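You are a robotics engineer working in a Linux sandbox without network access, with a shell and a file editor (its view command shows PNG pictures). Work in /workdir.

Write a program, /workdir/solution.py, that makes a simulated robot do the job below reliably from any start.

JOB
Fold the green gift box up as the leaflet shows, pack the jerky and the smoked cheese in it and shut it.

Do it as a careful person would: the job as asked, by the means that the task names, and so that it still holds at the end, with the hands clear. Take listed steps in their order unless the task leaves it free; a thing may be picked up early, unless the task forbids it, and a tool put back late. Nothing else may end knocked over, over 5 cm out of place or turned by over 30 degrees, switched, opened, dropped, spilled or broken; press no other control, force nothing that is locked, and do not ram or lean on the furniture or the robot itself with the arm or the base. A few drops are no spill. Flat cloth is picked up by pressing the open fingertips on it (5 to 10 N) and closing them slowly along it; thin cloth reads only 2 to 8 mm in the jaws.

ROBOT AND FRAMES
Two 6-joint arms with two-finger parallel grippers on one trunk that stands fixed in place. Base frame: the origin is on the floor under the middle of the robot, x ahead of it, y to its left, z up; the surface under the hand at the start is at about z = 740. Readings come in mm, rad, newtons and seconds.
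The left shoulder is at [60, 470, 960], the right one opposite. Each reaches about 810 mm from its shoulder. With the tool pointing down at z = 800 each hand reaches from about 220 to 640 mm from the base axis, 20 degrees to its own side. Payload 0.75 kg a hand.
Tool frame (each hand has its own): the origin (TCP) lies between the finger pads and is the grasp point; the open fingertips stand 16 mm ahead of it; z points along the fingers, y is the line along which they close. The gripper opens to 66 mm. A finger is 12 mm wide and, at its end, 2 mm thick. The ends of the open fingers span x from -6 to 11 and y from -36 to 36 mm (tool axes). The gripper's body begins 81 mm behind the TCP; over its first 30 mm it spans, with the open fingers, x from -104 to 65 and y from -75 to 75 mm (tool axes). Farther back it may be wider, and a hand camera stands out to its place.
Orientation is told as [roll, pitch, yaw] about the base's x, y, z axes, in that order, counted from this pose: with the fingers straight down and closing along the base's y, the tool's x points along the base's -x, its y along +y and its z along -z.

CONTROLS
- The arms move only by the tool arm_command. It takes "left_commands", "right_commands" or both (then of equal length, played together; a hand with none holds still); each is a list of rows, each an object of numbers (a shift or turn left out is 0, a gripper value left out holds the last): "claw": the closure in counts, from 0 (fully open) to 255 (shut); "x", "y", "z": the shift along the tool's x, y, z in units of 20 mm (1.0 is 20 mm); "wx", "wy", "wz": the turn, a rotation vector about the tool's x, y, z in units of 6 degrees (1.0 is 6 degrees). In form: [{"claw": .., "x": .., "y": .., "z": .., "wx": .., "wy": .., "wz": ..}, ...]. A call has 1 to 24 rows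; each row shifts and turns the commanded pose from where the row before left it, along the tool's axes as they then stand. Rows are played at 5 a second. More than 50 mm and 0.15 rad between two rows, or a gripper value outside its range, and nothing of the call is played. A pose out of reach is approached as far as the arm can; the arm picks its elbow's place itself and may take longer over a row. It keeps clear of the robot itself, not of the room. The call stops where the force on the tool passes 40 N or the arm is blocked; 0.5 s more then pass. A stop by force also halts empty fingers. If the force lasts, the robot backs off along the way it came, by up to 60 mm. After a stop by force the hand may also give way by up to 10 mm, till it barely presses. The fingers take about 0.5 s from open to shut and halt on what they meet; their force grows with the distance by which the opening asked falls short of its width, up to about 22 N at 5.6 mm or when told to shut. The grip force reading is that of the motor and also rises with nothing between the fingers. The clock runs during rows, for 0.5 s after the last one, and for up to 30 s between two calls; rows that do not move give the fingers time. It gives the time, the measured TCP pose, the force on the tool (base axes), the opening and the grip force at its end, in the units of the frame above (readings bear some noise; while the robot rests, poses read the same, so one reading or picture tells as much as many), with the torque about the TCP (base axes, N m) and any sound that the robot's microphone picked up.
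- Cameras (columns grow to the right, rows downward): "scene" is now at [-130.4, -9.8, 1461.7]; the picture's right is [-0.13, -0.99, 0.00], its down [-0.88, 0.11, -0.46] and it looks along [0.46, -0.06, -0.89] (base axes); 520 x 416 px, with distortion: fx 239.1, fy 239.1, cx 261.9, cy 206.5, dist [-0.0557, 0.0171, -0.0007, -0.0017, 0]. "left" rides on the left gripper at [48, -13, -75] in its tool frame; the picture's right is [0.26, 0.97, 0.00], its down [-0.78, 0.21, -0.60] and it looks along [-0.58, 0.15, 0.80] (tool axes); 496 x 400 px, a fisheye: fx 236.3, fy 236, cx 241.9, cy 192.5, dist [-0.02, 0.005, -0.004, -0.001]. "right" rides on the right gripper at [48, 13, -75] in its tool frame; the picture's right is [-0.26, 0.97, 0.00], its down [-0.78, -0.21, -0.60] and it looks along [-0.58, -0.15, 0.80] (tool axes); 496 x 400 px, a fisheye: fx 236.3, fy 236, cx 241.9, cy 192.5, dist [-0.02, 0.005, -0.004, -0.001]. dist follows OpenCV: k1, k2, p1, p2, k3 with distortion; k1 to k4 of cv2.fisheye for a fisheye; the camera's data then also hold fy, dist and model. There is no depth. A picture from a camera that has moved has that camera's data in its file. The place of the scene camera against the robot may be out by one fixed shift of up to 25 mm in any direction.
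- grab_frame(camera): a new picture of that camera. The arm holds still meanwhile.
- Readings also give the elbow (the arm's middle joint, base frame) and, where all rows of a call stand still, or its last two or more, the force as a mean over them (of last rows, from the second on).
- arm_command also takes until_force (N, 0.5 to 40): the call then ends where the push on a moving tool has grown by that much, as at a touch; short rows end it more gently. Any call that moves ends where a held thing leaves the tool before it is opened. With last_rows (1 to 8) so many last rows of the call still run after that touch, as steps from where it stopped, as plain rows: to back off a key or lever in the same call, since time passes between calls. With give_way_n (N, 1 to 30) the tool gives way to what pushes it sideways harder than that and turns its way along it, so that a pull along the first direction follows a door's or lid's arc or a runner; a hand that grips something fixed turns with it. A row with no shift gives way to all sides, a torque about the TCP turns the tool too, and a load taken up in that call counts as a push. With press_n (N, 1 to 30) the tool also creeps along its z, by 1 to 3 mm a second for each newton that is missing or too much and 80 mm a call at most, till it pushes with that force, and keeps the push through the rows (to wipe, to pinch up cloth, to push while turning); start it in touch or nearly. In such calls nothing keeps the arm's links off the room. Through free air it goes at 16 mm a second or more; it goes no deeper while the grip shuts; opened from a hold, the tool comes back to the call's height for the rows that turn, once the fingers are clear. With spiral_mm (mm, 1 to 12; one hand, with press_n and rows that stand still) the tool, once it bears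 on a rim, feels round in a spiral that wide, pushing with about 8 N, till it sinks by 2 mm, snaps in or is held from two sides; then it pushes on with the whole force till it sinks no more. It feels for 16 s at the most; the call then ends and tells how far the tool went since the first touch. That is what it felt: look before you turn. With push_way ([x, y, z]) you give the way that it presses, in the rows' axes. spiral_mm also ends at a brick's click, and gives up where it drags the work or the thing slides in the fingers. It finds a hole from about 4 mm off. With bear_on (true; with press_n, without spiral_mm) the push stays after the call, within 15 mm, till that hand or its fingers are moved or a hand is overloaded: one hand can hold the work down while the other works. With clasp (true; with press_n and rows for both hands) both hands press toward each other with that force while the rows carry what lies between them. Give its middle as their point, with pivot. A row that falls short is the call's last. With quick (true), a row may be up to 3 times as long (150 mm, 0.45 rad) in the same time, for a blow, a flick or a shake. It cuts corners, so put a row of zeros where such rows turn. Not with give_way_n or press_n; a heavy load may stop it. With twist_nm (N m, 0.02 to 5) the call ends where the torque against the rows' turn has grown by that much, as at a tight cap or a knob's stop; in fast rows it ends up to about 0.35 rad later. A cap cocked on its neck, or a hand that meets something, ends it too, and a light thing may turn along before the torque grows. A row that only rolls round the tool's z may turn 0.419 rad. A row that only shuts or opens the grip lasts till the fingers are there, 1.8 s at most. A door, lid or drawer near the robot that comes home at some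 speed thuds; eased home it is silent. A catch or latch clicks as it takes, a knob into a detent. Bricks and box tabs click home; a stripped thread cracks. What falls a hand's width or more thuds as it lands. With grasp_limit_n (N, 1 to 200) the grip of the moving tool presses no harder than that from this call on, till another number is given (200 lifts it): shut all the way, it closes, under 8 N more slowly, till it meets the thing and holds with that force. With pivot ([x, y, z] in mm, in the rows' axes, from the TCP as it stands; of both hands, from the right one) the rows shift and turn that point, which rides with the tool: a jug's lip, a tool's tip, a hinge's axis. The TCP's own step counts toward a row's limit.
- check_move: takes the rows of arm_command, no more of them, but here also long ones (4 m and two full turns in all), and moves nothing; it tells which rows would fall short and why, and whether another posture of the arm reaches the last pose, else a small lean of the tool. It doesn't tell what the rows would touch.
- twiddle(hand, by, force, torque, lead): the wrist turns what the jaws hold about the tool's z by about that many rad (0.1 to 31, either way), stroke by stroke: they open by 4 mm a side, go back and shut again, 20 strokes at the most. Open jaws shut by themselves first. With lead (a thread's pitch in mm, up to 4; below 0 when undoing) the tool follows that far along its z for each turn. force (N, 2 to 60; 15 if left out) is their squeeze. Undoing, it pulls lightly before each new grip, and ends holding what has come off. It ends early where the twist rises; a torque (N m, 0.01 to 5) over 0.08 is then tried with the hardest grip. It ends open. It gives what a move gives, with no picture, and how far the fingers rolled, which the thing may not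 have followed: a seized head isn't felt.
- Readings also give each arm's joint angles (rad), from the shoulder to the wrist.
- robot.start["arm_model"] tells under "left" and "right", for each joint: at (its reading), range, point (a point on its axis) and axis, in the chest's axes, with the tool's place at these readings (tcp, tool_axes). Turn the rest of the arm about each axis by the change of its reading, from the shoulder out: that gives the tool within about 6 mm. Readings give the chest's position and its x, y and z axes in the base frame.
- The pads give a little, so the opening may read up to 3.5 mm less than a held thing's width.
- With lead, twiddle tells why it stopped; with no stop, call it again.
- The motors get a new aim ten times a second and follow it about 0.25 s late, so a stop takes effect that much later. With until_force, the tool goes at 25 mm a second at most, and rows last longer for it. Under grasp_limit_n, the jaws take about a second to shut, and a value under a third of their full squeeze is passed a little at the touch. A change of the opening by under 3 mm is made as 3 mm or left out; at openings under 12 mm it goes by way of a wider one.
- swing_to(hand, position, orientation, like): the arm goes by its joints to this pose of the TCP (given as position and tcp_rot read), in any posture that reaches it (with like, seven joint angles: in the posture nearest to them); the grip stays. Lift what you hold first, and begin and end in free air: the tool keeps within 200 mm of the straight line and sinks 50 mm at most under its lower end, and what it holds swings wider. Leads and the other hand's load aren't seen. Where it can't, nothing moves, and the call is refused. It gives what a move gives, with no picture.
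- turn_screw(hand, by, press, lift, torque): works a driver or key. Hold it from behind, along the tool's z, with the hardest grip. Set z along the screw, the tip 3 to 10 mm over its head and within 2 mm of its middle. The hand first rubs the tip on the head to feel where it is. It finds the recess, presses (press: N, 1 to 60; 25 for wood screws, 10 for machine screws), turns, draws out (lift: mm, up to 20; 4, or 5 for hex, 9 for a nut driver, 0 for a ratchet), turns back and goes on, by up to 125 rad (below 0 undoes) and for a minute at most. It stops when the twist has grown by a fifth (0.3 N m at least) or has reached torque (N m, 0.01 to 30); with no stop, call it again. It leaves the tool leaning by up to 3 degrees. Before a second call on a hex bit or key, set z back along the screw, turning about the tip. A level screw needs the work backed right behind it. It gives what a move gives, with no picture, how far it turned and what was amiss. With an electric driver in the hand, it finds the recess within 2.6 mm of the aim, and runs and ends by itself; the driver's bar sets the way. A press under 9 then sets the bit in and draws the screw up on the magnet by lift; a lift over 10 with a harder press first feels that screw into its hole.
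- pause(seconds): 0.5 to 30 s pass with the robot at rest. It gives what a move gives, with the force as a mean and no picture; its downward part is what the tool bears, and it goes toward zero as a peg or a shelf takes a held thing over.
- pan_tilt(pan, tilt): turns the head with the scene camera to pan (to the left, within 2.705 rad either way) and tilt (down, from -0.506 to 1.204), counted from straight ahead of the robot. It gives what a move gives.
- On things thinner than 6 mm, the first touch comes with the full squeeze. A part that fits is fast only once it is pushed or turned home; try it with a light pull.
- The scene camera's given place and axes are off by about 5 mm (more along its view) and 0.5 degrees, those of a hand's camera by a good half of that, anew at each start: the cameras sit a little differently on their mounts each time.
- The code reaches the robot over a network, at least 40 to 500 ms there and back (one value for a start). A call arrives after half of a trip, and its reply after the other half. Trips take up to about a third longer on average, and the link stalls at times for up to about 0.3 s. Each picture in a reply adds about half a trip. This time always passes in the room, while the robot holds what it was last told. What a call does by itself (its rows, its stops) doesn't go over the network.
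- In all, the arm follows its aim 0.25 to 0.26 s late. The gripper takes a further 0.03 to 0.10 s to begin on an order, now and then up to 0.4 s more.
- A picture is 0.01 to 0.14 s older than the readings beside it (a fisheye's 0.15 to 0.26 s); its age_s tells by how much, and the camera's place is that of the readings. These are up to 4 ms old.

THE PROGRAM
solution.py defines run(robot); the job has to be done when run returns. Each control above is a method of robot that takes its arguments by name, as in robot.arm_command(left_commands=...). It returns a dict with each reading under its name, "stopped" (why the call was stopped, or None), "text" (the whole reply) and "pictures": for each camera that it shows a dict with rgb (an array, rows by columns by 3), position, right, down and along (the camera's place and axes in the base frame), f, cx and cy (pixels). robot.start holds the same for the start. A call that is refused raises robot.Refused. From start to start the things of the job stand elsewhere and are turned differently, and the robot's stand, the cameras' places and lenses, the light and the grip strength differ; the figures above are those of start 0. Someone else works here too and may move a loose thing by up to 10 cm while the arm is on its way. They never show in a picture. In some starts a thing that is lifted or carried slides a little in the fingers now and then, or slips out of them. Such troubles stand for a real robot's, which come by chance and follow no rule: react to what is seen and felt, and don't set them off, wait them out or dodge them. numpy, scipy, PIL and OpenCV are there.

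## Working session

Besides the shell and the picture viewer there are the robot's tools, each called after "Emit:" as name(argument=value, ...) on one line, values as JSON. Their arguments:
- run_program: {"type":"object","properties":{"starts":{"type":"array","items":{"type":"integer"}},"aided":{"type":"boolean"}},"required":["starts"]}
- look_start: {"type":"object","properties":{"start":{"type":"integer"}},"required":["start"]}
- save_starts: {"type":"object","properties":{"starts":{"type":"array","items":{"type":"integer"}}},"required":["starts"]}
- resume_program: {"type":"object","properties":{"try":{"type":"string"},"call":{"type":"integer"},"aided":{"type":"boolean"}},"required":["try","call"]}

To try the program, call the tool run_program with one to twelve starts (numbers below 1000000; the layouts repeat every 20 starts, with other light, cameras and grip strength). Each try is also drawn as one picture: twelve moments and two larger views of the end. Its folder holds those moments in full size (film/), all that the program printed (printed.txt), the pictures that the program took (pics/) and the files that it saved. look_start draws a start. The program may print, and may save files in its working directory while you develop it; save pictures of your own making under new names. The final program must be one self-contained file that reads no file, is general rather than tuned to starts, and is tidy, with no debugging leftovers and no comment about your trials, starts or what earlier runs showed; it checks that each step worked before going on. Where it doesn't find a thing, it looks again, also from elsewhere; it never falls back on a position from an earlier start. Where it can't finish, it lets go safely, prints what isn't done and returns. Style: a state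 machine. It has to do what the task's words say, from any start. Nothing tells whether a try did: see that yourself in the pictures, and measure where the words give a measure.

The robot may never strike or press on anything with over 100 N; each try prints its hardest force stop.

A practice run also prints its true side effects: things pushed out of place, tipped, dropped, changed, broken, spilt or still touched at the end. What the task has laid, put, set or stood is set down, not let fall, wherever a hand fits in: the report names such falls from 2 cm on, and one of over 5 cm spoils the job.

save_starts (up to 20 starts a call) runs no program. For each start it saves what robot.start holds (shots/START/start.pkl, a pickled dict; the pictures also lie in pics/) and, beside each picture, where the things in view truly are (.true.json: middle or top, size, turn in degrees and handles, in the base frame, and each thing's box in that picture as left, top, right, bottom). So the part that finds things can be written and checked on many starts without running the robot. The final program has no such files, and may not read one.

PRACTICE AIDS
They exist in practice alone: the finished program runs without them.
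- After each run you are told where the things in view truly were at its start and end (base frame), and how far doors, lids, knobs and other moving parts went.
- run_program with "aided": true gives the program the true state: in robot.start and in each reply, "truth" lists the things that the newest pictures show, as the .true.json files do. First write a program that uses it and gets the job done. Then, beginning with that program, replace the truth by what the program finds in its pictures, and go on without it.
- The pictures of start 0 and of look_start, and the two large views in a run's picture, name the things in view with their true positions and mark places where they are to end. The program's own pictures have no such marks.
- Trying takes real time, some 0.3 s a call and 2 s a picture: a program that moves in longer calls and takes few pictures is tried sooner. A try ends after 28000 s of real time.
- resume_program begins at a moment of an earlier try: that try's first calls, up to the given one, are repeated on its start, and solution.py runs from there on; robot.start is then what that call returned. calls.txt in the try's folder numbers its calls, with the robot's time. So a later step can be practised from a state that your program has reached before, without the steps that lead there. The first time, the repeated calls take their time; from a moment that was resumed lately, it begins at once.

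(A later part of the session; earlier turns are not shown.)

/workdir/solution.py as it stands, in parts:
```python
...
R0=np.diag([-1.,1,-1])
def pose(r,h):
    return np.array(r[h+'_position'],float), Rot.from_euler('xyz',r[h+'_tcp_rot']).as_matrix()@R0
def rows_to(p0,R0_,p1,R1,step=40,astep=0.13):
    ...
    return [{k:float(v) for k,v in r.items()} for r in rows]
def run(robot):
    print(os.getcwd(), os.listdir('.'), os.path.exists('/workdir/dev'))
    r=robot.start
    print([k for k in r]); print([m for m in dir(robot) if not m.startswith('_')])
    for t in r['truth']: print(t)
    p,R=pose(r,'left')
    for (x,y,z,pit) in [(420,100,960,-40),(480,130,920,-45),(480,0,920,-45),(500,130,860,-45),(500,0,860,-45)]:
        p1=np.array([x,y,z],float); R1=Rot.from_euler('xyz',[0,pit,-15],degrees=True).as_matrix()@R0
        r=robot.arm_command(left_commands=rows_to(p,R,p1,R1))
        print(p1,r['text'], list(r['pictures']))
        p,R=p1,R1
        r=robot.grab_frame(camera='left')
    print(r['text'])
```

Emit:
run_program(starts=[19], aided=true)

```text
start 19: the program ran to its end; ended at 8 s after 10 calls; force stops 0; side effects: none; picture: runs/002_start19/film.png
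truly, at the start (base frame, mm): green gift box middle [422.0, 92.0, 741.0], turned 7.0 degrees; jerky middle [462.0, -203.0, 750.0], turned -70.0 degrees; green gift box inside top [422.0, 94.0, 743.0], turned 7.0 degrees; smoked cheese middle [619.0, -72.0, 751.0], turned 5.0 degrees; green gift box back wall middle [409.0, 200.0, 741.0], turned to -0.0 degrees (shut 90.0, open 0.0); green gift box left back ear middle [297.0, 185.0, 741.0], turned to 0.0 degrees (shut 90.0, open 0.0); green gift box lid middle [396.0, 302.0, 741.0], turned to 0.0 degrees (shut 90.0, open 0.0); green gift box left side middle [310.0, 78.0, 741.0], turned to -0.0 degrees (shut 90.0, open 0.0); green gift box left lid wing middle [294.0, 293.0, 741.0], turned to 0.0 degrees (shut 90.0, open 0.0); green gift box right back ear middle [521.0, 212.0, 741.0], turned to 0.0 degrees (shut 90.0, open 0.0); green gift box right lid wing middle [498.0, 317.0, 741.0], turned to 0.0 degrees (shut 90.0, open 0.0); green gift box right side middle [534.0, 106.0, 741.0], turned to -0.0 degrees (shut 90.0, open 0.0); green gift box lid flap middle [385.0, 399.0, 741.0], turned to 0.0 degrees (shut 90.0, open 0.0); green gift box front wall middle [435.0, -15.0, 741.0], turned to -0.0 degrees (shut 90.0, open 0.0); green gift box left front ear middle [323.0, -28.0, 741.0], turned to -0.0 degrees (shut 90.0, open 0.0); green gift box inner wall middle [442.0, -74.0, 741.0], turned to -0.0 degrees (shut 90.0, open 0.0)
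truly, at the end (base frame, mm): green gift box middle [422.0, 92.0, 741.0], turned 7.0 degrees; jerky middle [462.0, -203.0, 750.0], turned -70.0 degrees; green gift box inside top [422.0, 94.0, 743.0], turned 7.0 degrees; smoked cheese middle [619.0, -72.0, 751.0], turned 5.0 degrees; green gift box right front ear middle [547.0, -1.0, 741.0], turned to -0.0 degrees (shut 90.0, open 0.0); green gift box front wall middle [435.0, -15.0, 741.0], turned to -0.0 degrees (shut 90.0, open 0.0); green gift box wall top middle [439.0, -45.0, 741.0], turned to -0.0 degrees (shut 90.0, open 0.0); green gift box inner wall middle [442.0, -74.0, 741.0], turned to -0.0 degrees (shut 90.0, open 0.0); green gift box right side middle [534.0, 106.0, 741.0], turned to -0.0 degrees (shut 90.0, open 0.0); green gift box left front ear middle [323.0, -28.0, 741.0], turned to -0.0 degrees (shut 90.0, open 0.0); green gift box left side middle [310.0, 78.0, 741.0], turned to -0.0 degrees (shut 90.0, open 0.0); green gift box right back ear middle [521.0, 212.0, 741.0], turned to 0.0 degrees (shut 90.0, open 0.0); green gift box back wall middle [409.0, 200.0, 741.0], turned to -0.0 degrees (shut 90.0, open 0.0); gift box leaflet middle [687.0, 239.0, 873.0], turned -90.0 degrees; green gift box left back ear middle [297.0, 185.0, 741.0], turned to 0.0 degrees (shut 90.0, open 0.0); green gift box right lid wing middle [498.0, 317.0, 741.0], turned to 0.0 degrees (shut 90.0, open 0.0)
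truly, parts that move: green gift box back wall turns from 90 (shut) to 0 (open) degrees: -0 at the start, -0 to -0 on the way, -0 at the end; green gift box left back ear turns from 90 (shut) to 0 (open) degrees: 0 at the start, 0 to 0 on the way, 0 at the end; green gift box lid turns from 90 (shut) to 0 (open) degrees: 0 at the start, 0 to 0 on the way, 0 at the end; green gift box left side turns from 90 (shut) to 0 (open) degrees: -0 at the start, -0 to -0 on the way, -0 at the end; green gift box left lid wing turns from 90 (shut) to 0 (open) degrees: 0 at the start, 0 to 0 on the way, 0 at the end; green gift box right back ear turns from 90 (shut) to 0 (open) degrees: 0 at the start, 0 to 0 on the way, 0 at the end; green gift box right lid wing turns from 90 (shut) to 0 (open) degrees: 0 at the start, 0 to 0 on the way, 0 at the end; green gift box right side turns from 90 (shut) to 0 (open) degrees: -0 at the start, -0 to -0 on the way, -0 at the end
0], [0.0, 0.0, 1.0]]
head pan, tilt: [-0.113, 1.035] []
[480.   0. 920.] clock: 5.0
left_position: [479.4, 3.0, 919.9]
left_tcp_rot: [0.005, -0.785, -0.264]
left_ft_force: [-7.5, 9.5, -0.4]
left_wrist_torque: [-0.04, -0.12, 0.02]
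left_opening: 66.0
left_grip_force: 0.0
left_joint angles: [0.99, 0.665, 0.0, 1.237, -0.759, 0.756, 1.166]
left_elbow: [187.0, 276.1, 1159.0]
right_position: [316.3, -158.2, 1053.3]
right_tcp_rot: [-0.017, 0.014, 0.005]
right_ft_force: [-0.5, -2.1, -1.2]
right_wrist_torque: [0.01, -0.11, -0.02]
right_opening: 66.0
right_grip_force: 0.0
right_joint angles: [0.883, 0.166, 0.0, 1.382, 0.0, 1.616, 0.878]
right_elbow: [129.2, -386.0, 1246.1]
left joints allow a turn about the tool's z of: [4.189, -1.92]
chest position: [0.1, -0.1, 960.1]
chest axes: [[1.0, 0.0, 0.0], [0.0, 1.0, 0.0], [0.0, 0.0, 1.0]]
head pan, tilt: [-0.113, 1.035] []
[500. 130. 860.] clock: 6.7
left_position: [500.1, 129.2, 852.5]
left_tcp_rot: [0.011, -0.773, -0.269]
left_ft_force: [7.6, -8.4, -3.3]
left_wrist_torque: [0.06, 0.0, 0.01]
left_opening: 66.0
left_grip_force: 0.0
left_joint angles: [0.787, 0.529, 0.0, 1.742, -1.143, 0.401, 1.499]
left_elbow: [203.1, 326.0, 1189.2]
right_position: [316.3, -158.1, 1053.3]
right_tcp_rot: [-0.017, 0.014, 0.005]
right_ft_force: [-1.8, -2.6, -1.0]
right_wrist_torque: [0.03, -0.11, -0.03]
right_opening: 66.0
right_grip_force: 0.1
right_joint angles: [0.883, 0.166, 0.0, 1.382, 0.0, 1.616, 0.878]
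right_elbow: [129.2, -386.0, 1246.1]
left joints allow a turn about the tool's z of: [4.538, -1.571]
chest position: [0.1, -0.1, 960.1]
chest axes: [[1.0, 0.0, 0.0], [0.0, 1.0, 0.0], [0.0, 0.0, 1.0]]
head pan, tilt: [-0.113, 1.035] []
[500.   0. 860.] clock: 8.3
left_position: [499.4, 2.9, 860.9]
left_tcp_rot: [0.004, -0.785, -0.263]
left_ft_force: [-6.9, 9.7, 1.5]
left_wrist_torque: [-0.05, -0.06, 0.07]
left_opening: 66.0
left_grip_force: 0.1
left_joint angles: [0.958, 0.789, 0.0, 1.218, -0.833, 0.661, 1.246]
left_elbow: [207.0, 261.1, 1128.9]
right_position: [316.3, -158.1, 1053.3]
right_tcp_rot: [-0.017, 0.014, 0.005]
right_ft_force: [-0.8, -1.3, -0.7]
right_wrist_torque: [0.01, -0.06, -0.03]
right_opening: 66.0
right_grip_force: 0.1
right_joint angles: [0.883, 0.166, 0.0, 1.382, 0.0, 1.616, 0.878]
right_elbow: [129.2, -386.0, 1246.1]
left joints allow a turn about the tool's z of: [4.189, -1.745]
chest position: [0.1, -0.1, 960.1]
chest axes: [[1.0, 0.0, 0.0], [0.0, 1.0, 0.0], [0.0, 0.0, 1.0]]
head pan, tilt: [-0.113, 1.035] []
taken
```

```bash
cd /workdir; ls -R runs | head -50; head -c 2500 runs/002_start19/printed.txt; cat runs/002_start19/calls.txt | cut -c1-200; python3 -c "
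import cv2,glob,numpy as np
f=sorted(glob.glob('runs/002_start19/pics/*left.png'));print(f)
ims=[cv2.resize(cv2.imread(x)[::-1,::-1],None,fx=1.8,fy=1.8,interpolation=cv2.INTER_CUBIC) for x in f[-4:]]
cv2.imwrite('v.png',np.vstack([np.hstack(ims[:2]),np.hstack(ims[2:])]))
"
```

```text
runs:
002_start19

runs/002_start19:
calls.txt
film
film.png
pics
printed.txt
solution.py

runs/002_start19/film:
00_0s.png
01_0s.png
02_0s.png
03_5s.png
04_5s.png
05_5s.png
06_5s.png
07_5s.png
08_5s.png
09_8s.png
10_8s.png
11_8s.png

runs/002_start19/pics:
000_left.json
000_left.png
000_right.json
000_right.png
000_scene.json
000_scene.png
002_left.json
002_left.png
004_left.json
004_left.png
007_left.json
007_left.png
009_left.json
009_left.png
011_left.json
011_left.png
/workdir/runs/002_start19 ['.link', 'solution.py', 'printed.txt', 'pics'] True
['stopped', 'text', 'clock', 'left_position', 'left_tcp_rot', 'left_ft_force', 'left_wrist_torque', 'left_opening', 'left_grip_force', 'left_joint angles', 'left_elbow', 'right_position', 'right_tcp_rot', 'right_ft_force', 'right_wrist_torque', 'right_opening', 'right_grip_force', 'right_joint angles', 'right_elbow', 'chest position', 'chest axes', 'head pan, tilt', 'truth', 'pictures', 'arm_model']
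['Refused', 'start']
{'name': 'green gift box', 'centre': [422.0, 92.0, 741.0], 'size': [173.0, 163.0, 3.0], 'yaw': 7.0, 'tilt': 0, 'foot_top_z': [740.0, 743.0]}
{'name': 'jerky', 'centre': [462.0, -203.0, 750.0], 'size': [112.0, 50.0, 20.0], 'yaw': -70.0, 'tilt': 0, 'foot_top_z': [740.0, 760.0]}
{'name': 'green gift box inside', 'top': [422.0, 94.0, 743.0], 'size': [146.0, 126.0], 'yaw': 7.0}
{'name': 'smoked cheese', 'centre': [619.0, -72.0, 751.0], 'size': [100.0, 44.0, 22.0], 'yaw': 5.0, 'tilt': 0, 'foot_top_z': [740.0, 762.0]}
{'name': 'green gift box back wall', 'centre': [409.0, 200.0, 741.0], 'moves': 'turns', 'axis': [0.99, 0.12, 0.0], 'pivot': [412.0, 173.0, 741.0], 'now': -0.0, 'shut_open': [90.0, 0.0]}
{'name': 'green gift box left back ear', 'centre': [297.0, 185.0, 741.0], 'handles': [[304.0, 209.0, 741.0]], 'moves': 'turns', 'axis': [0.99, 0.12, 0.0], 'pivot': [300.0, 156.0, 741.0], 'now': 0.0, 'shut_open': [90.0, 0.0]}
{'name': 'green gift box lid', 'centre': [396.0, 302.0, 741.0], 'moves': 'turns', 'axis': [0.99, 0.12, 0.0], 'pivot': [406.0, 226.0, 741.0], 'now': 0.0, 'shut_open': [90.0, 0.0]}
{'name': 'green gift box left side', 'centre': [310.0, 78.0, 741.0], 'moves': 'turns', 'axis': [-0.12, 0.99, 0.0], 'pivot': [336.0, 82.0, 741.0], 'now': -0.0, 'shut_open': [90.0, 0.0]}
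{'name': 'green gift box left lid wing', 'centre': [294.0, 293.0, 741.0], 'handles': [[276.0, 303.0, 741.0]], 'moves': 'turns', 'axis': [-0.12, 0.99, 0.0], 'pivot': [315.0, 292.0, 741.0], 'now': 0.0, 'shut_open': [90.0, 0.0]}
{'name': 'green gift box right back ear', 'centre': [521.0, 212.0, 741.0], 'handles': [[514.0, 234.0, 741.0]], 'moves': 'turns', 'axis': [0.99, 0.12, 0.0], 'pivot': [525.0, 183.0, 741.0], 'now': 0.0, 'shut_open': [90.0, 0.0]}
{'name': 'green gift box right lid wing', 'centre': [498.0, 317.0, 741.0], 'handles': [[513.0, 332.0, 741.0]], 'moves': 'turns', 'axis': [0.12, -0.99, 0.0], 'pivot': [478.0, 312.0, 741.0], 'now': 0.0, 'shut_open': [90.0, 0.0]}
{'name': 'green gift box r1 2.0 s arm_command
2 2.2 s grab_frame
3 3.4 s arm_command
4 3.5 s grab_frame
5 5.0 s arm_command
6 5.2 s grab_frame
7 6.7 s arm_command
8 6.8 s grab_frame
9 8.3 s arm_command
10 8.4 s grab_frame
['runs/002_start19/pics/000_left.png', 'runs/002_start19/pics/002_left.png', 'runs/002_start19/pics/004_left.png', 'runs/002_start19/pics/007_left.png', 'runs/002_start19/pics/009_left.png', 'runs/002_start19/pics/011_left.png']
```

View /workdir/v.png

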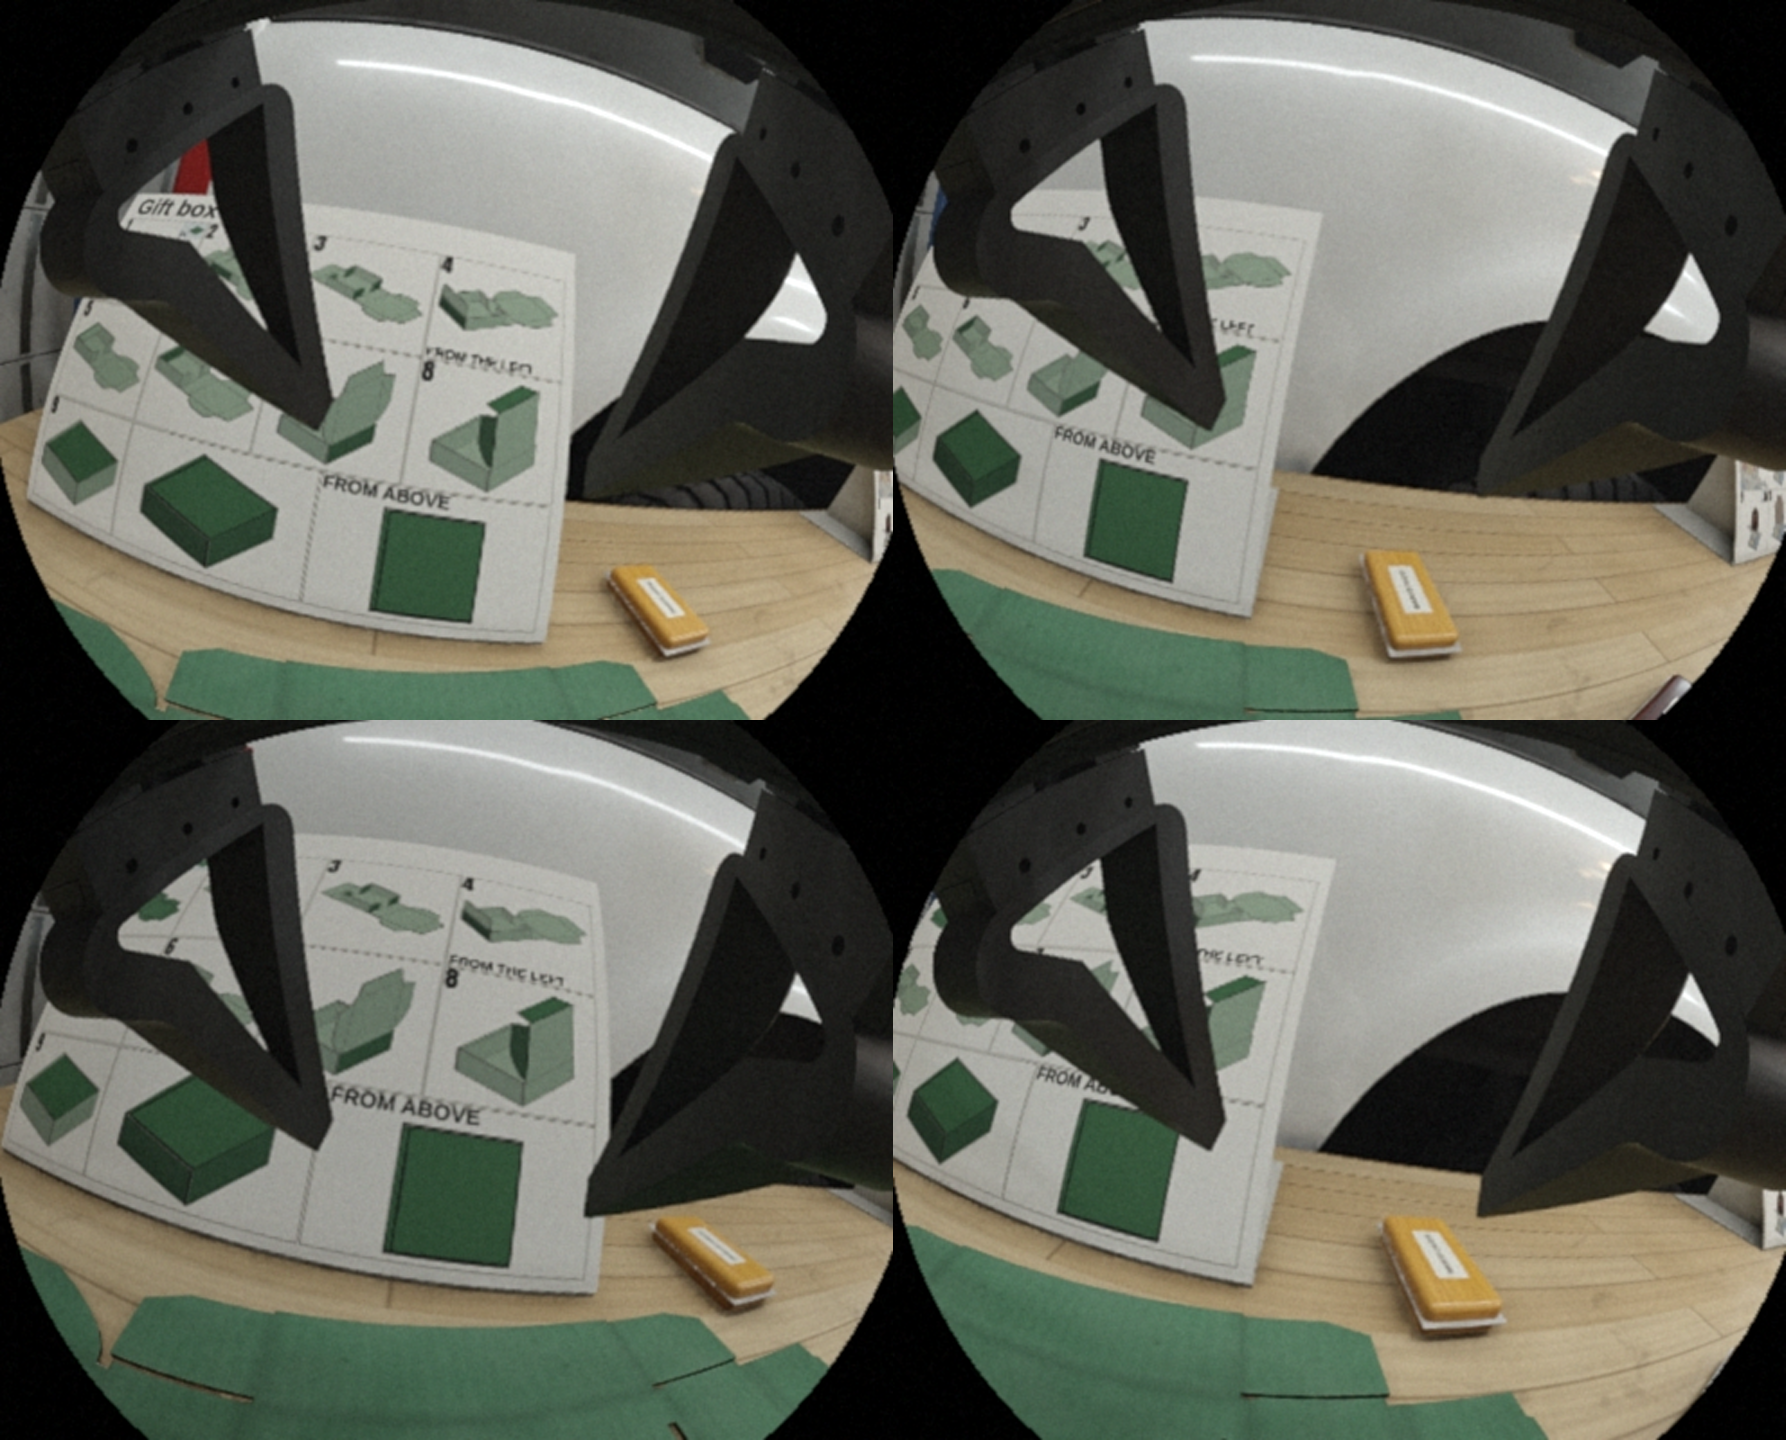

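```bash
cd /workdir; python3 - <<'E'
s=open('solution.py').read()
s=s[:s.index('def run')]+'''
def run(robot):
    r=robot.start
    p,R=pose(r,'left')
    for (x,y,z,pit) in [(520,330,990,-25),(600,340,960,-25),(600,240,960,-25),(600,140,960,-25),(555,140,885,-25),(555,240,885,-25),(555,340,885,-25),(520,340,815,-25)]:
        p1=np.array([x,y,z],float); R1=Rot.from_euler('xyz',[0,pit,-15],degrees=True).as_matrix()@R0
        r=robot.arm_command(left_commands=rows_to(p,R,p1,R1))
        print(p1,r['left_position'],r['stopped'])
        p,R=p1,R1
        r=robot.grab_frame(camera='left')
'''
open('solution.py','w').write(s)
E
```

```text
(no output)
```

Emit:
run_program(starts=[19])

```text
start 19: the program ran to its end; ended at 12 s after 16 calls; force stops 0; side effects: none; picture: runs/003_start19/film.png
truly, at the start (base frame, mm): green gift box middle [422.0, 92.0, 741.0], turned 7.0 degrees; jerky middle [462.0, -203.0, 750.0], turned -70.0 degrees; green gift box inside top [422.0, 94.0, 743.0], turned 7.0 degrees; smoked cheese middle [619.0, -72.0, 751.0], turned 5.0 degrees; green gift box back wall middle [409.0, 200.0, 741.0], turned to -0.0 degrees (shut 90.0, open 0.0); green gift box left back ear middle [297.0, 185.0, 741.0], turned to 0.0 degrees (shut 90.0, open 0.0); green gift box lid middle [396.0, 302.0, 741.0], turned to 0.0 degrees (shut 90.0, open 0.0); green gift box left side middle [310.0, 78.0, 741.0], turned to -0.0 degrees (shut 90.0, open 0.0); green gift box left lid wing middle [294.0, 293.0, 741.0], turned to 0.0 degrees (shut 90.0, open 0.0); green gift box right back ear middle [521.0, 212.0, 741.0], turned to 0.0 degrees (shut 90.0, open 0.0); green gift box right lid wing middle [498.0, 317.0, 741.0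], turned to 0.0 degrees (shut 90.0, open 0.0); green gift box right side middle [534.0, 106.0, 741.0], turned to -0.0 degrees (shut 90.0, open 0.0); green gift box lid flap middle [385.0, 399.0, 741.0], turned to 0.0 degrees (shut 90.0, open 0.0); green gift box front wall middle [435.0, -15.0, 741.0], turned to -0.0 degrees (shut 90.0, open 0.0); green gift box left front ear middle [323.0, -28.0, 741.0], turned to -0.0 degrees (shut 90.0, open 0.0); green gift box inner wall middle [442.0, -74.0, 741.0], turned to -0.0 degrees (shut 90.0, open 0.0)
truly, at the end (base frame, mm): green gift box middle [422.0, 92.0, 741.0], turned 7.0 degrees; jerky middle [462.0, -203.0, 750.0], turned -70.0 degrees; green gift box inside top [422.0, 94.0, 743.0], turned 7.0 degrees; smoked cheese middle [619.0, -72.0, 751.0], turned 5.0 degrees; green gift box right lid wing middle [498.0, 317.0, 741.0], turned to 0.0 degrees (shut 90.0, open 0.0); green gift box right back ear middle [521.0, 212.0, 741.0], turned to 0.0 degrees (shut 90.0, open 0.0); green gift box lid middle [396.0, 302.0, 741.0], turned to 0.0 degrees (shut 90.0, open 0.0); green gift box lid flap middle [385.0, 399.0, 741.0], turned to 0.0 degrees (shut 90.0, open 0.0); gift box leaflet middle [687.0, 239.0, 873.0], turned -90.0 degrees; green gift box back wall middle [409.0, 200.0, 741.0], turned to -0.0 degrees (shut 90.0, open 0.0); green gift box left lid wing middle [294.0, 293.0, 741.0], turned to 0.0 degrees (shut 90.0, open 0.0); green gift box right side middle [534.0, 106.0, 741.0], turned to -0.0 degrees (shut 90.0, open 0.0); green gift box left back ear middle [297.0, 185.0, 741.0], turned to 0.0 degrees (shut 90.0, open 0.0); green gift box left front ear middle [323.0, -28.0, 741.0], turned to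 -0.0 degrees (shut 90.0, open 0.0); green gift box inner wall middle [442.0, -74.0, 741.0], turned to -0.0 degrees (shut 90.0, open 0.0); green gift box left side middle [310.0, 78.0, 741.0], turned to -0.0 degrees (shut 90.0, open 0.0)
truly, parts that move: green gift box back wall turns from 90 (shut) to 0 (open) degrees: -0 at the start, -0 to -0 on the way, -0 at the end; green gift box left back ear turns from 90 (shut) to 0 (open) degrees: 0 at the start, 0 to 0 on the way, 0 at the end; green gift box lid turns from 90 (shut) to 0 (open) degrees: 0 at the start, 0 to 0 on the way, 0 at the end; green gift box left side turns from 90 (shut) to 0 (open) degrees: -0 at the start, -0 to -0 on the way, -0 at the end; green gift box left lid wing turns from 90 (shut) to 0 (open) degrees: 0 at the start, 0 to 0 on the way, 0 at the end; green gift box right back ear turns from 90 (shut) to 0 (open) degrees: 0 at the start, 0 to 0 on the way, 0 at the end; green gift box right lid wing turns from 90 (shut) to 0 (open) degrees: 0 at the start, 0 to 0 on the way, 0 at the end; green gift box right side turns from 90 (shut) to 0 (open) degrees: -0 at the start, -0 to -0 on the way, -0 at the end
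[520. 330. 990.] [518.8, 329.3, 987.1] None
[600. 340. 960.] [596.0, 337.8, 959.4] None
[600. 240. 960.] [597.3, 239.7, 959.5] None
[600. 140. 960.] [597.5, 140.5, 959.0] None
[555. 140. 885.] [555.0, 141.7, 873.4] None
[555. 240. 885.] [554.5, 238.8, 875.9] None
[555. 340. 885.] [554.3, 338.4, 875.7] None
[520. 340. 815.] [523.0, 339.4, 821.5] None
```

```bash
cd /workdir; python3 -c "
import cv2,glob,numpy as np
f=sorted(glob.glob('runs/003_start19/pics/*left.png'))[1:];print(f)
ims=[cv2.resize(cv2.imread(x)[::-1,::-1][30:380,100:400],None,fx=1.7,fy=1.7,interpolation=cv2.INTER_CUBIC) for x in f]
cv2.imwrite('v.png',np.vstack([np.hstack(ims[1:4]),np.hstack(ims[4:7][::-1])]))
"
```

```text
['runs/003_start19/pics/002_left.png', 'runs/003_start19/pics/004_left.png', 'runs/003_start19/pics/006_left.png', 'runs/003_start19/pics/009_left.png', 'runs/003_start19/pics/011_left.png', 'runs/003_start19/pics/013_left.png', 'runs/003_start19/pics/015_left.png', 'runs/003_start19/pics/018_left.png']
```

View /workdir/v.png

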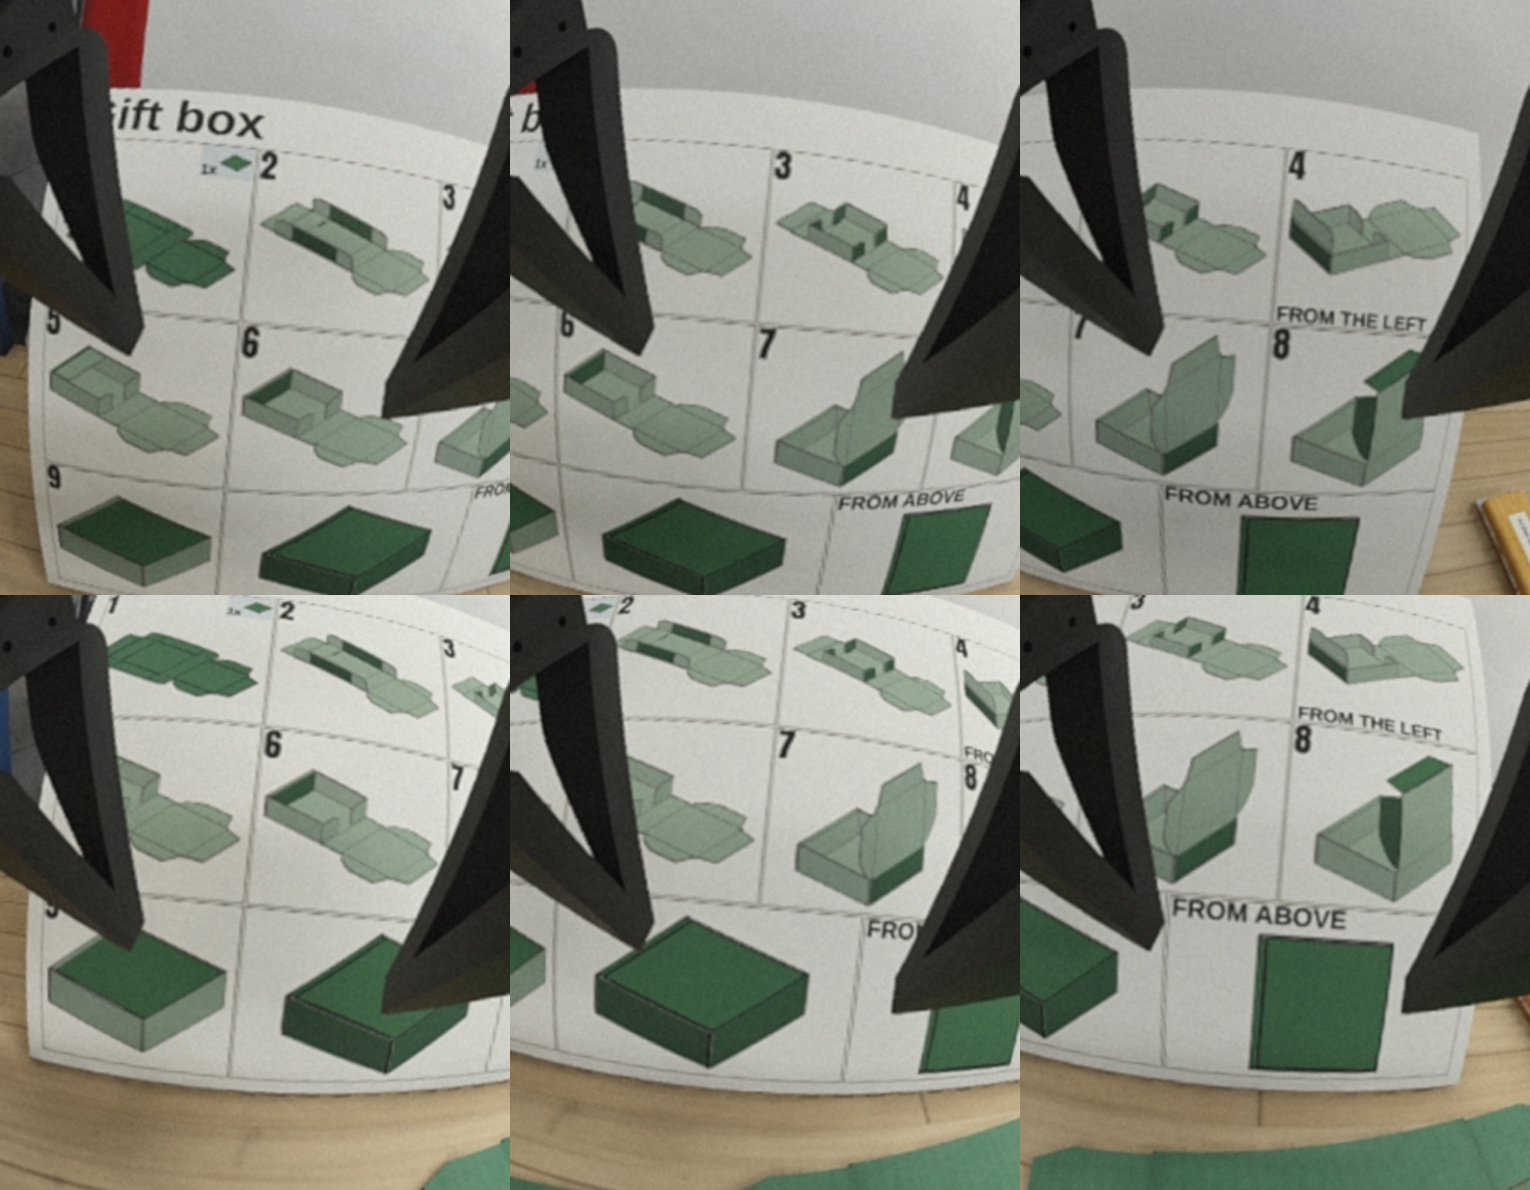

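```bash
cd /workdir
cat > dev/cam.py <<'E'
import numpy as np, cv2
def project(pic, P):
    P=np.asarray(P,float); sh=P.shape[:-1]
    d=P.reshape(-1,3)-np.array(pic['position'])
    x,y,z=d@np.array(pic['right']),d@np.array(pic['down']),d@np.array(pic['along'])
    k=pic['dist']
    if pic['model']=='fisheye':
        r=np.hypot(x,y)+1e-9; t=np.arctan2(r,z); t2=t*t
        s=t*(1+t2*(k[0]+t2*(k[1]+t2*(k[2]+t2*k[3]))))/r
        a,b=x*s,y*s
        a=np.where(t<1.4,a,1e3)
    else:
        zz=np.maximum(z,1e-3); a,b=x/zz,y/zz; r2=a*a+b*b
        s=1+r2*(k[0]+r2*(k[1]+r2*k[4]))
        a,b=a*s+2*k[2]*a*b+k[3]*(r2+2*a*a), b*s+k[2]*(r2+2*b*b)+2*k[3]*a*b
    return np.stack([pic['f']*a+pic['cx'],pic['fy']*b+pic['cy']],-1).reshape(sh+(2,))
def top(pic,x0=50,x1=850,y0=-700,y1=700,res=3,z=741):
    X,Y=np.meshgrid(np.arange(x1,x0,-res),np.arange(y1,y0,-res),indexing='ij')
    uv=project(pic,np.stack([X,Y,np.full(X.shape,z)],-1)).astype(np.float32)
    return cv2.remap(pic['rgb'],uv[...,0],uv[...,1],cv2.INTER_LINEAR)
E
python3 -c "
import sys;sys.path.insert(0,'dev')
from cam import *
import pickle
ims=[]
for s in range(20):
    d=pickle.load(open(f'shots/{s}/start.pkl','rb'))
    im=top(d['pictures']['scene'],res=3.2)[:,:,::-1].copy()
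    for x in (200,400,600): cv2.line(im,(0,int((850-x)/3.2)),(500,int((850-x)/3.2)),(255,200,0),1)
    cv2.line(im,(int(700/3.2),0),(int(700/3.2),300),(255,200,0),1)
    cv2.putText(im,str(s),(5,30),0,1,(0,0,255),2)
    ims.append(im)
cv2.imwrite('v.png',np.vstack([np.hstack(ims[i:i+4]) for i in range(0,20,4)]))
"
```

```text
(no output)
```

View /workdir/v.png

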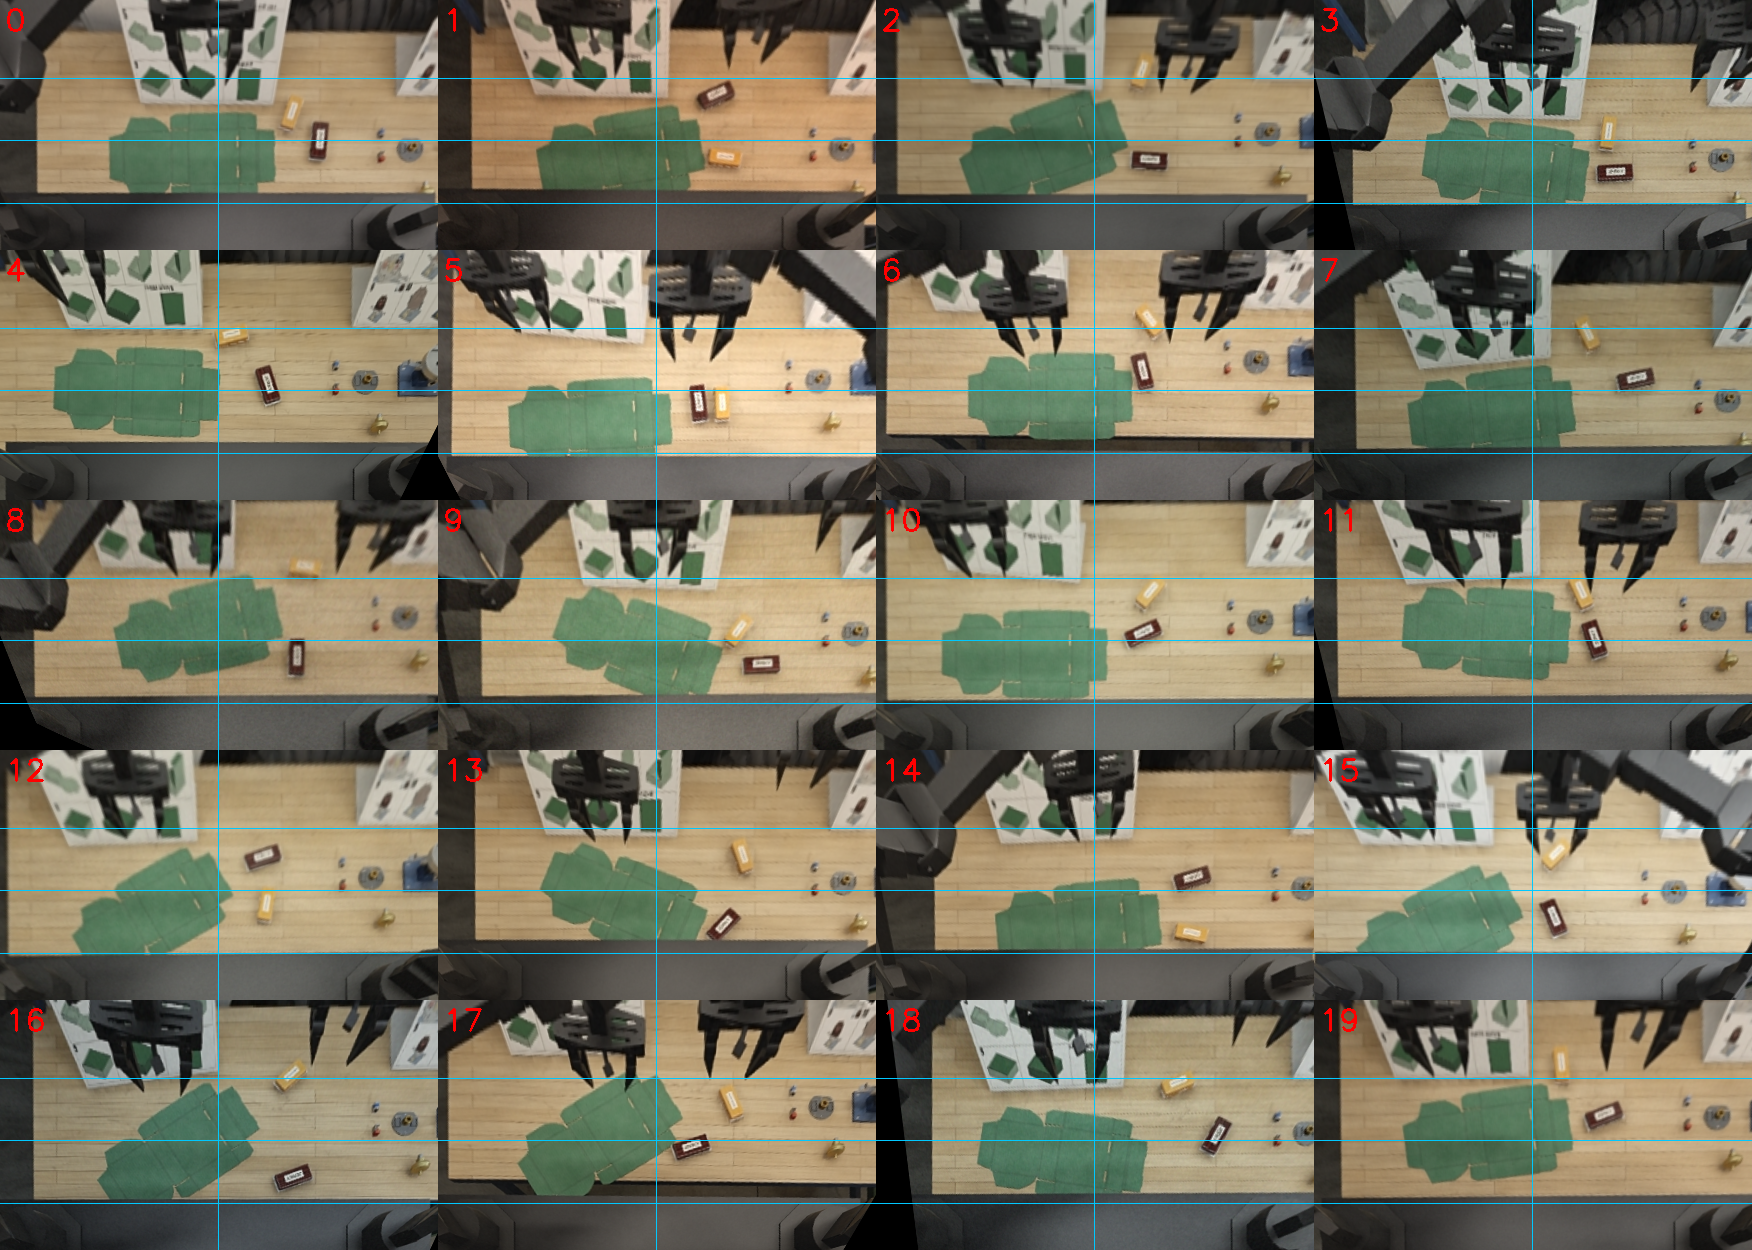

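View /workdir/runs/003_start19/film.png

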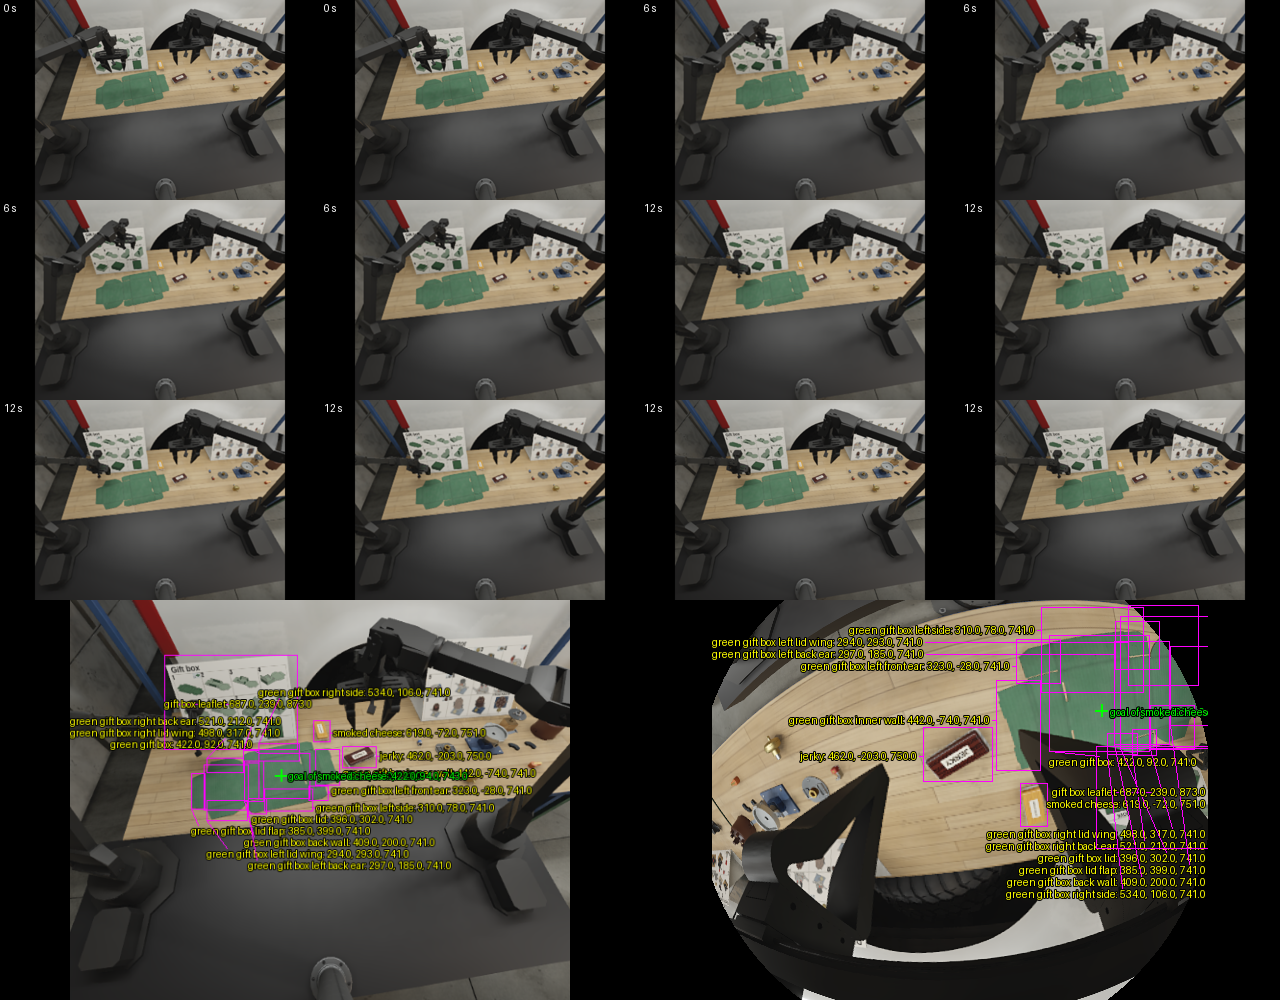

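```bash
cd /workdir; cat > dev/lib0.py <<'E'
import numpy as np, os, sys, json, pickle
from scipy.spatial.transform import Rotation as Rot
R0=np.diag([-1.,1,-1])
def pose(r,h):
    return np.array(r[h+'_position'],float), Rot.from_euler('xyz',r[h+'_tcp_rot']).as_matrix()@R0
def ori(r,p,y): return Rot.from_euler('xyz',[r,p,y],degrees=True).as_matrix()@R0
def rows_to(p0,R0_,p1,R1,step=40,astep=0.13):
    rv=Rot.from_matrix(R0_.T@R1).as_rotvec()
    n=int(max(1,np.ceil(np.linalg.norm(p1-p0)/step),np.ceil(np.linalg.norm(rv)/astep)))
    rows=[];R=R0_.copy()
    for i in range(n):
        d=R.T@(p1-p0)/n/20; w=np.degrees(rv/n)/6
        rows.append(dict(x=d[0],y=d[1],z=d[2],wx=w[0],wy=w[1],wz=w[2]))
        R=R@Rot.from_rotvec(rv/n).as_matrix()
    return [{k:float(v) for k,v in r.items()} for r in rows]
IDX=[0,1,3,4,5,6]
class Kin:
    def __init__(s,m):
        s.at=np.array(m['at'])[IDX]; s.pt=np.array(m['point'])[IDX]+[0,0,960]; s.ax=np.array(m['axis'])[IDX]
        s.ax/=np.linalg.norm(s.ax,axis=1)[:,None]
        s.rng=np.array(m['range'])[IDX]; s.p=np.array(m['tcp'])+[0,0,960]
        U,_,V=np.linalg.svd(np.array(m['tool_axes']).T); s.R=U@V
    def fk(s,q,jac=False):
        R=np.eye(3);t=np.zeros(3);A=[];P=[]
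        for a,p,d in zip(s.ax,s.pt,q-s.at):
            A.append(R@a);P.append(R@p+t)
            K=np.array([[0,-a[2],a[1]],[a[2],0,-a[0]],[-a[1],a[0],0]])
            Q=np.eye(3)+np.sin(d)*K+(1-np.cos(d))*K@K
            t=t+R@(p-Q@p);R=R@Q
        p=R@s.p+t;R=R@s.R
        if not jac: return p,R
        A=np.array(A);P=np.array(P)
        return p,R,np.vstack([np.cross(A,p-P).T,A.T]),P
    def ik(s,p,R,q,it=60):
        q=np.array(q,float);W=np.array([1,1,1,200,200,200.])
        for i in range(it):
            p0,R0_,J,_=s.fk(q,True)
            e=np.r_[p-p0,Rot.from_matrix(R@R0_.T).as_rotvec()]*W
            if np.linalg.norm(e)<0.01:break
            J=J*W[:,None]
            d=np.linalg.solve(J.T@J+np.eye(6)*(4+np.linalg.norm(e)*10),J.T@e)
            q=np.clip(q+d/max(1,np.abs(d).max()/0.3),s.rng[:,0],s.rng[:,1])
        return q,np.linalg.norm(e)
E
cat > solution.py <<'E'
import sys; sys.path.insert(0,'/workdir/dev')
from lib0 import *
def run(robot):
    r=robot.start; log=[]; rng=np.random.default_rng(1)
    T={t['name']:t for t in r['truth']}
    c=np.array(T['green gift box']['centre'])
    K={h:Kin(r['arm_model'][h]) for h in('left','right')}
    log.append(('start',None,None,r))
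    for h,sg in (('left',1),('right',-1)):
        p,R=pose(r,h); q=np.array(r[h+'_joint angles'])[IDX]; home=(p,R)
        n=0
        while n<22:
            p1=np.array([c[0]+rng.uniform(-50,60),c[1]+rng.uniform(-80,60)+sg*50,rng.uniform(790,900)])
            R1=ori(-sg*rng.uniform(0,35),rng.uniform(-10,30),rng.uniform(-60,60)-sg*20)
            q1,e=K[h].ik(p1,R1,q)
            if e>1 or q1[2]<0.5 or abs(q1[4])<0.4: continue
            rows=rows_to(p,R,p1,R1)
            r=robot.arm_command(**{h+'_commands':rows}); log.append(('move',h,(p1,R1),r))
            p,R,q=p1,R1,q1; n+=1
            r=robot.pause(seconds=0.6); log.append(('pause',h,(p1,R1),r))
            r=robot.grab_frame(camera=h); log.append(('pic',h,(p1,R1),r))
        for p1 in (p+[0,0,100],np.array([300,sg*330,1020.])):
            R1=ori(0,0,0)
            r=robot.arm_command(**{h+'_commands':rows_to(p,R,p1,R1)}); log.append(('move',h,(p1,R1),r)); p,R=p1,R1
    r=robot.grab_frame(camera='scene'); log.append(('pic','scene',None,r))
    pickle.dump(log,open('log.pkl','wb'))
E
```

```text
(no output)
```

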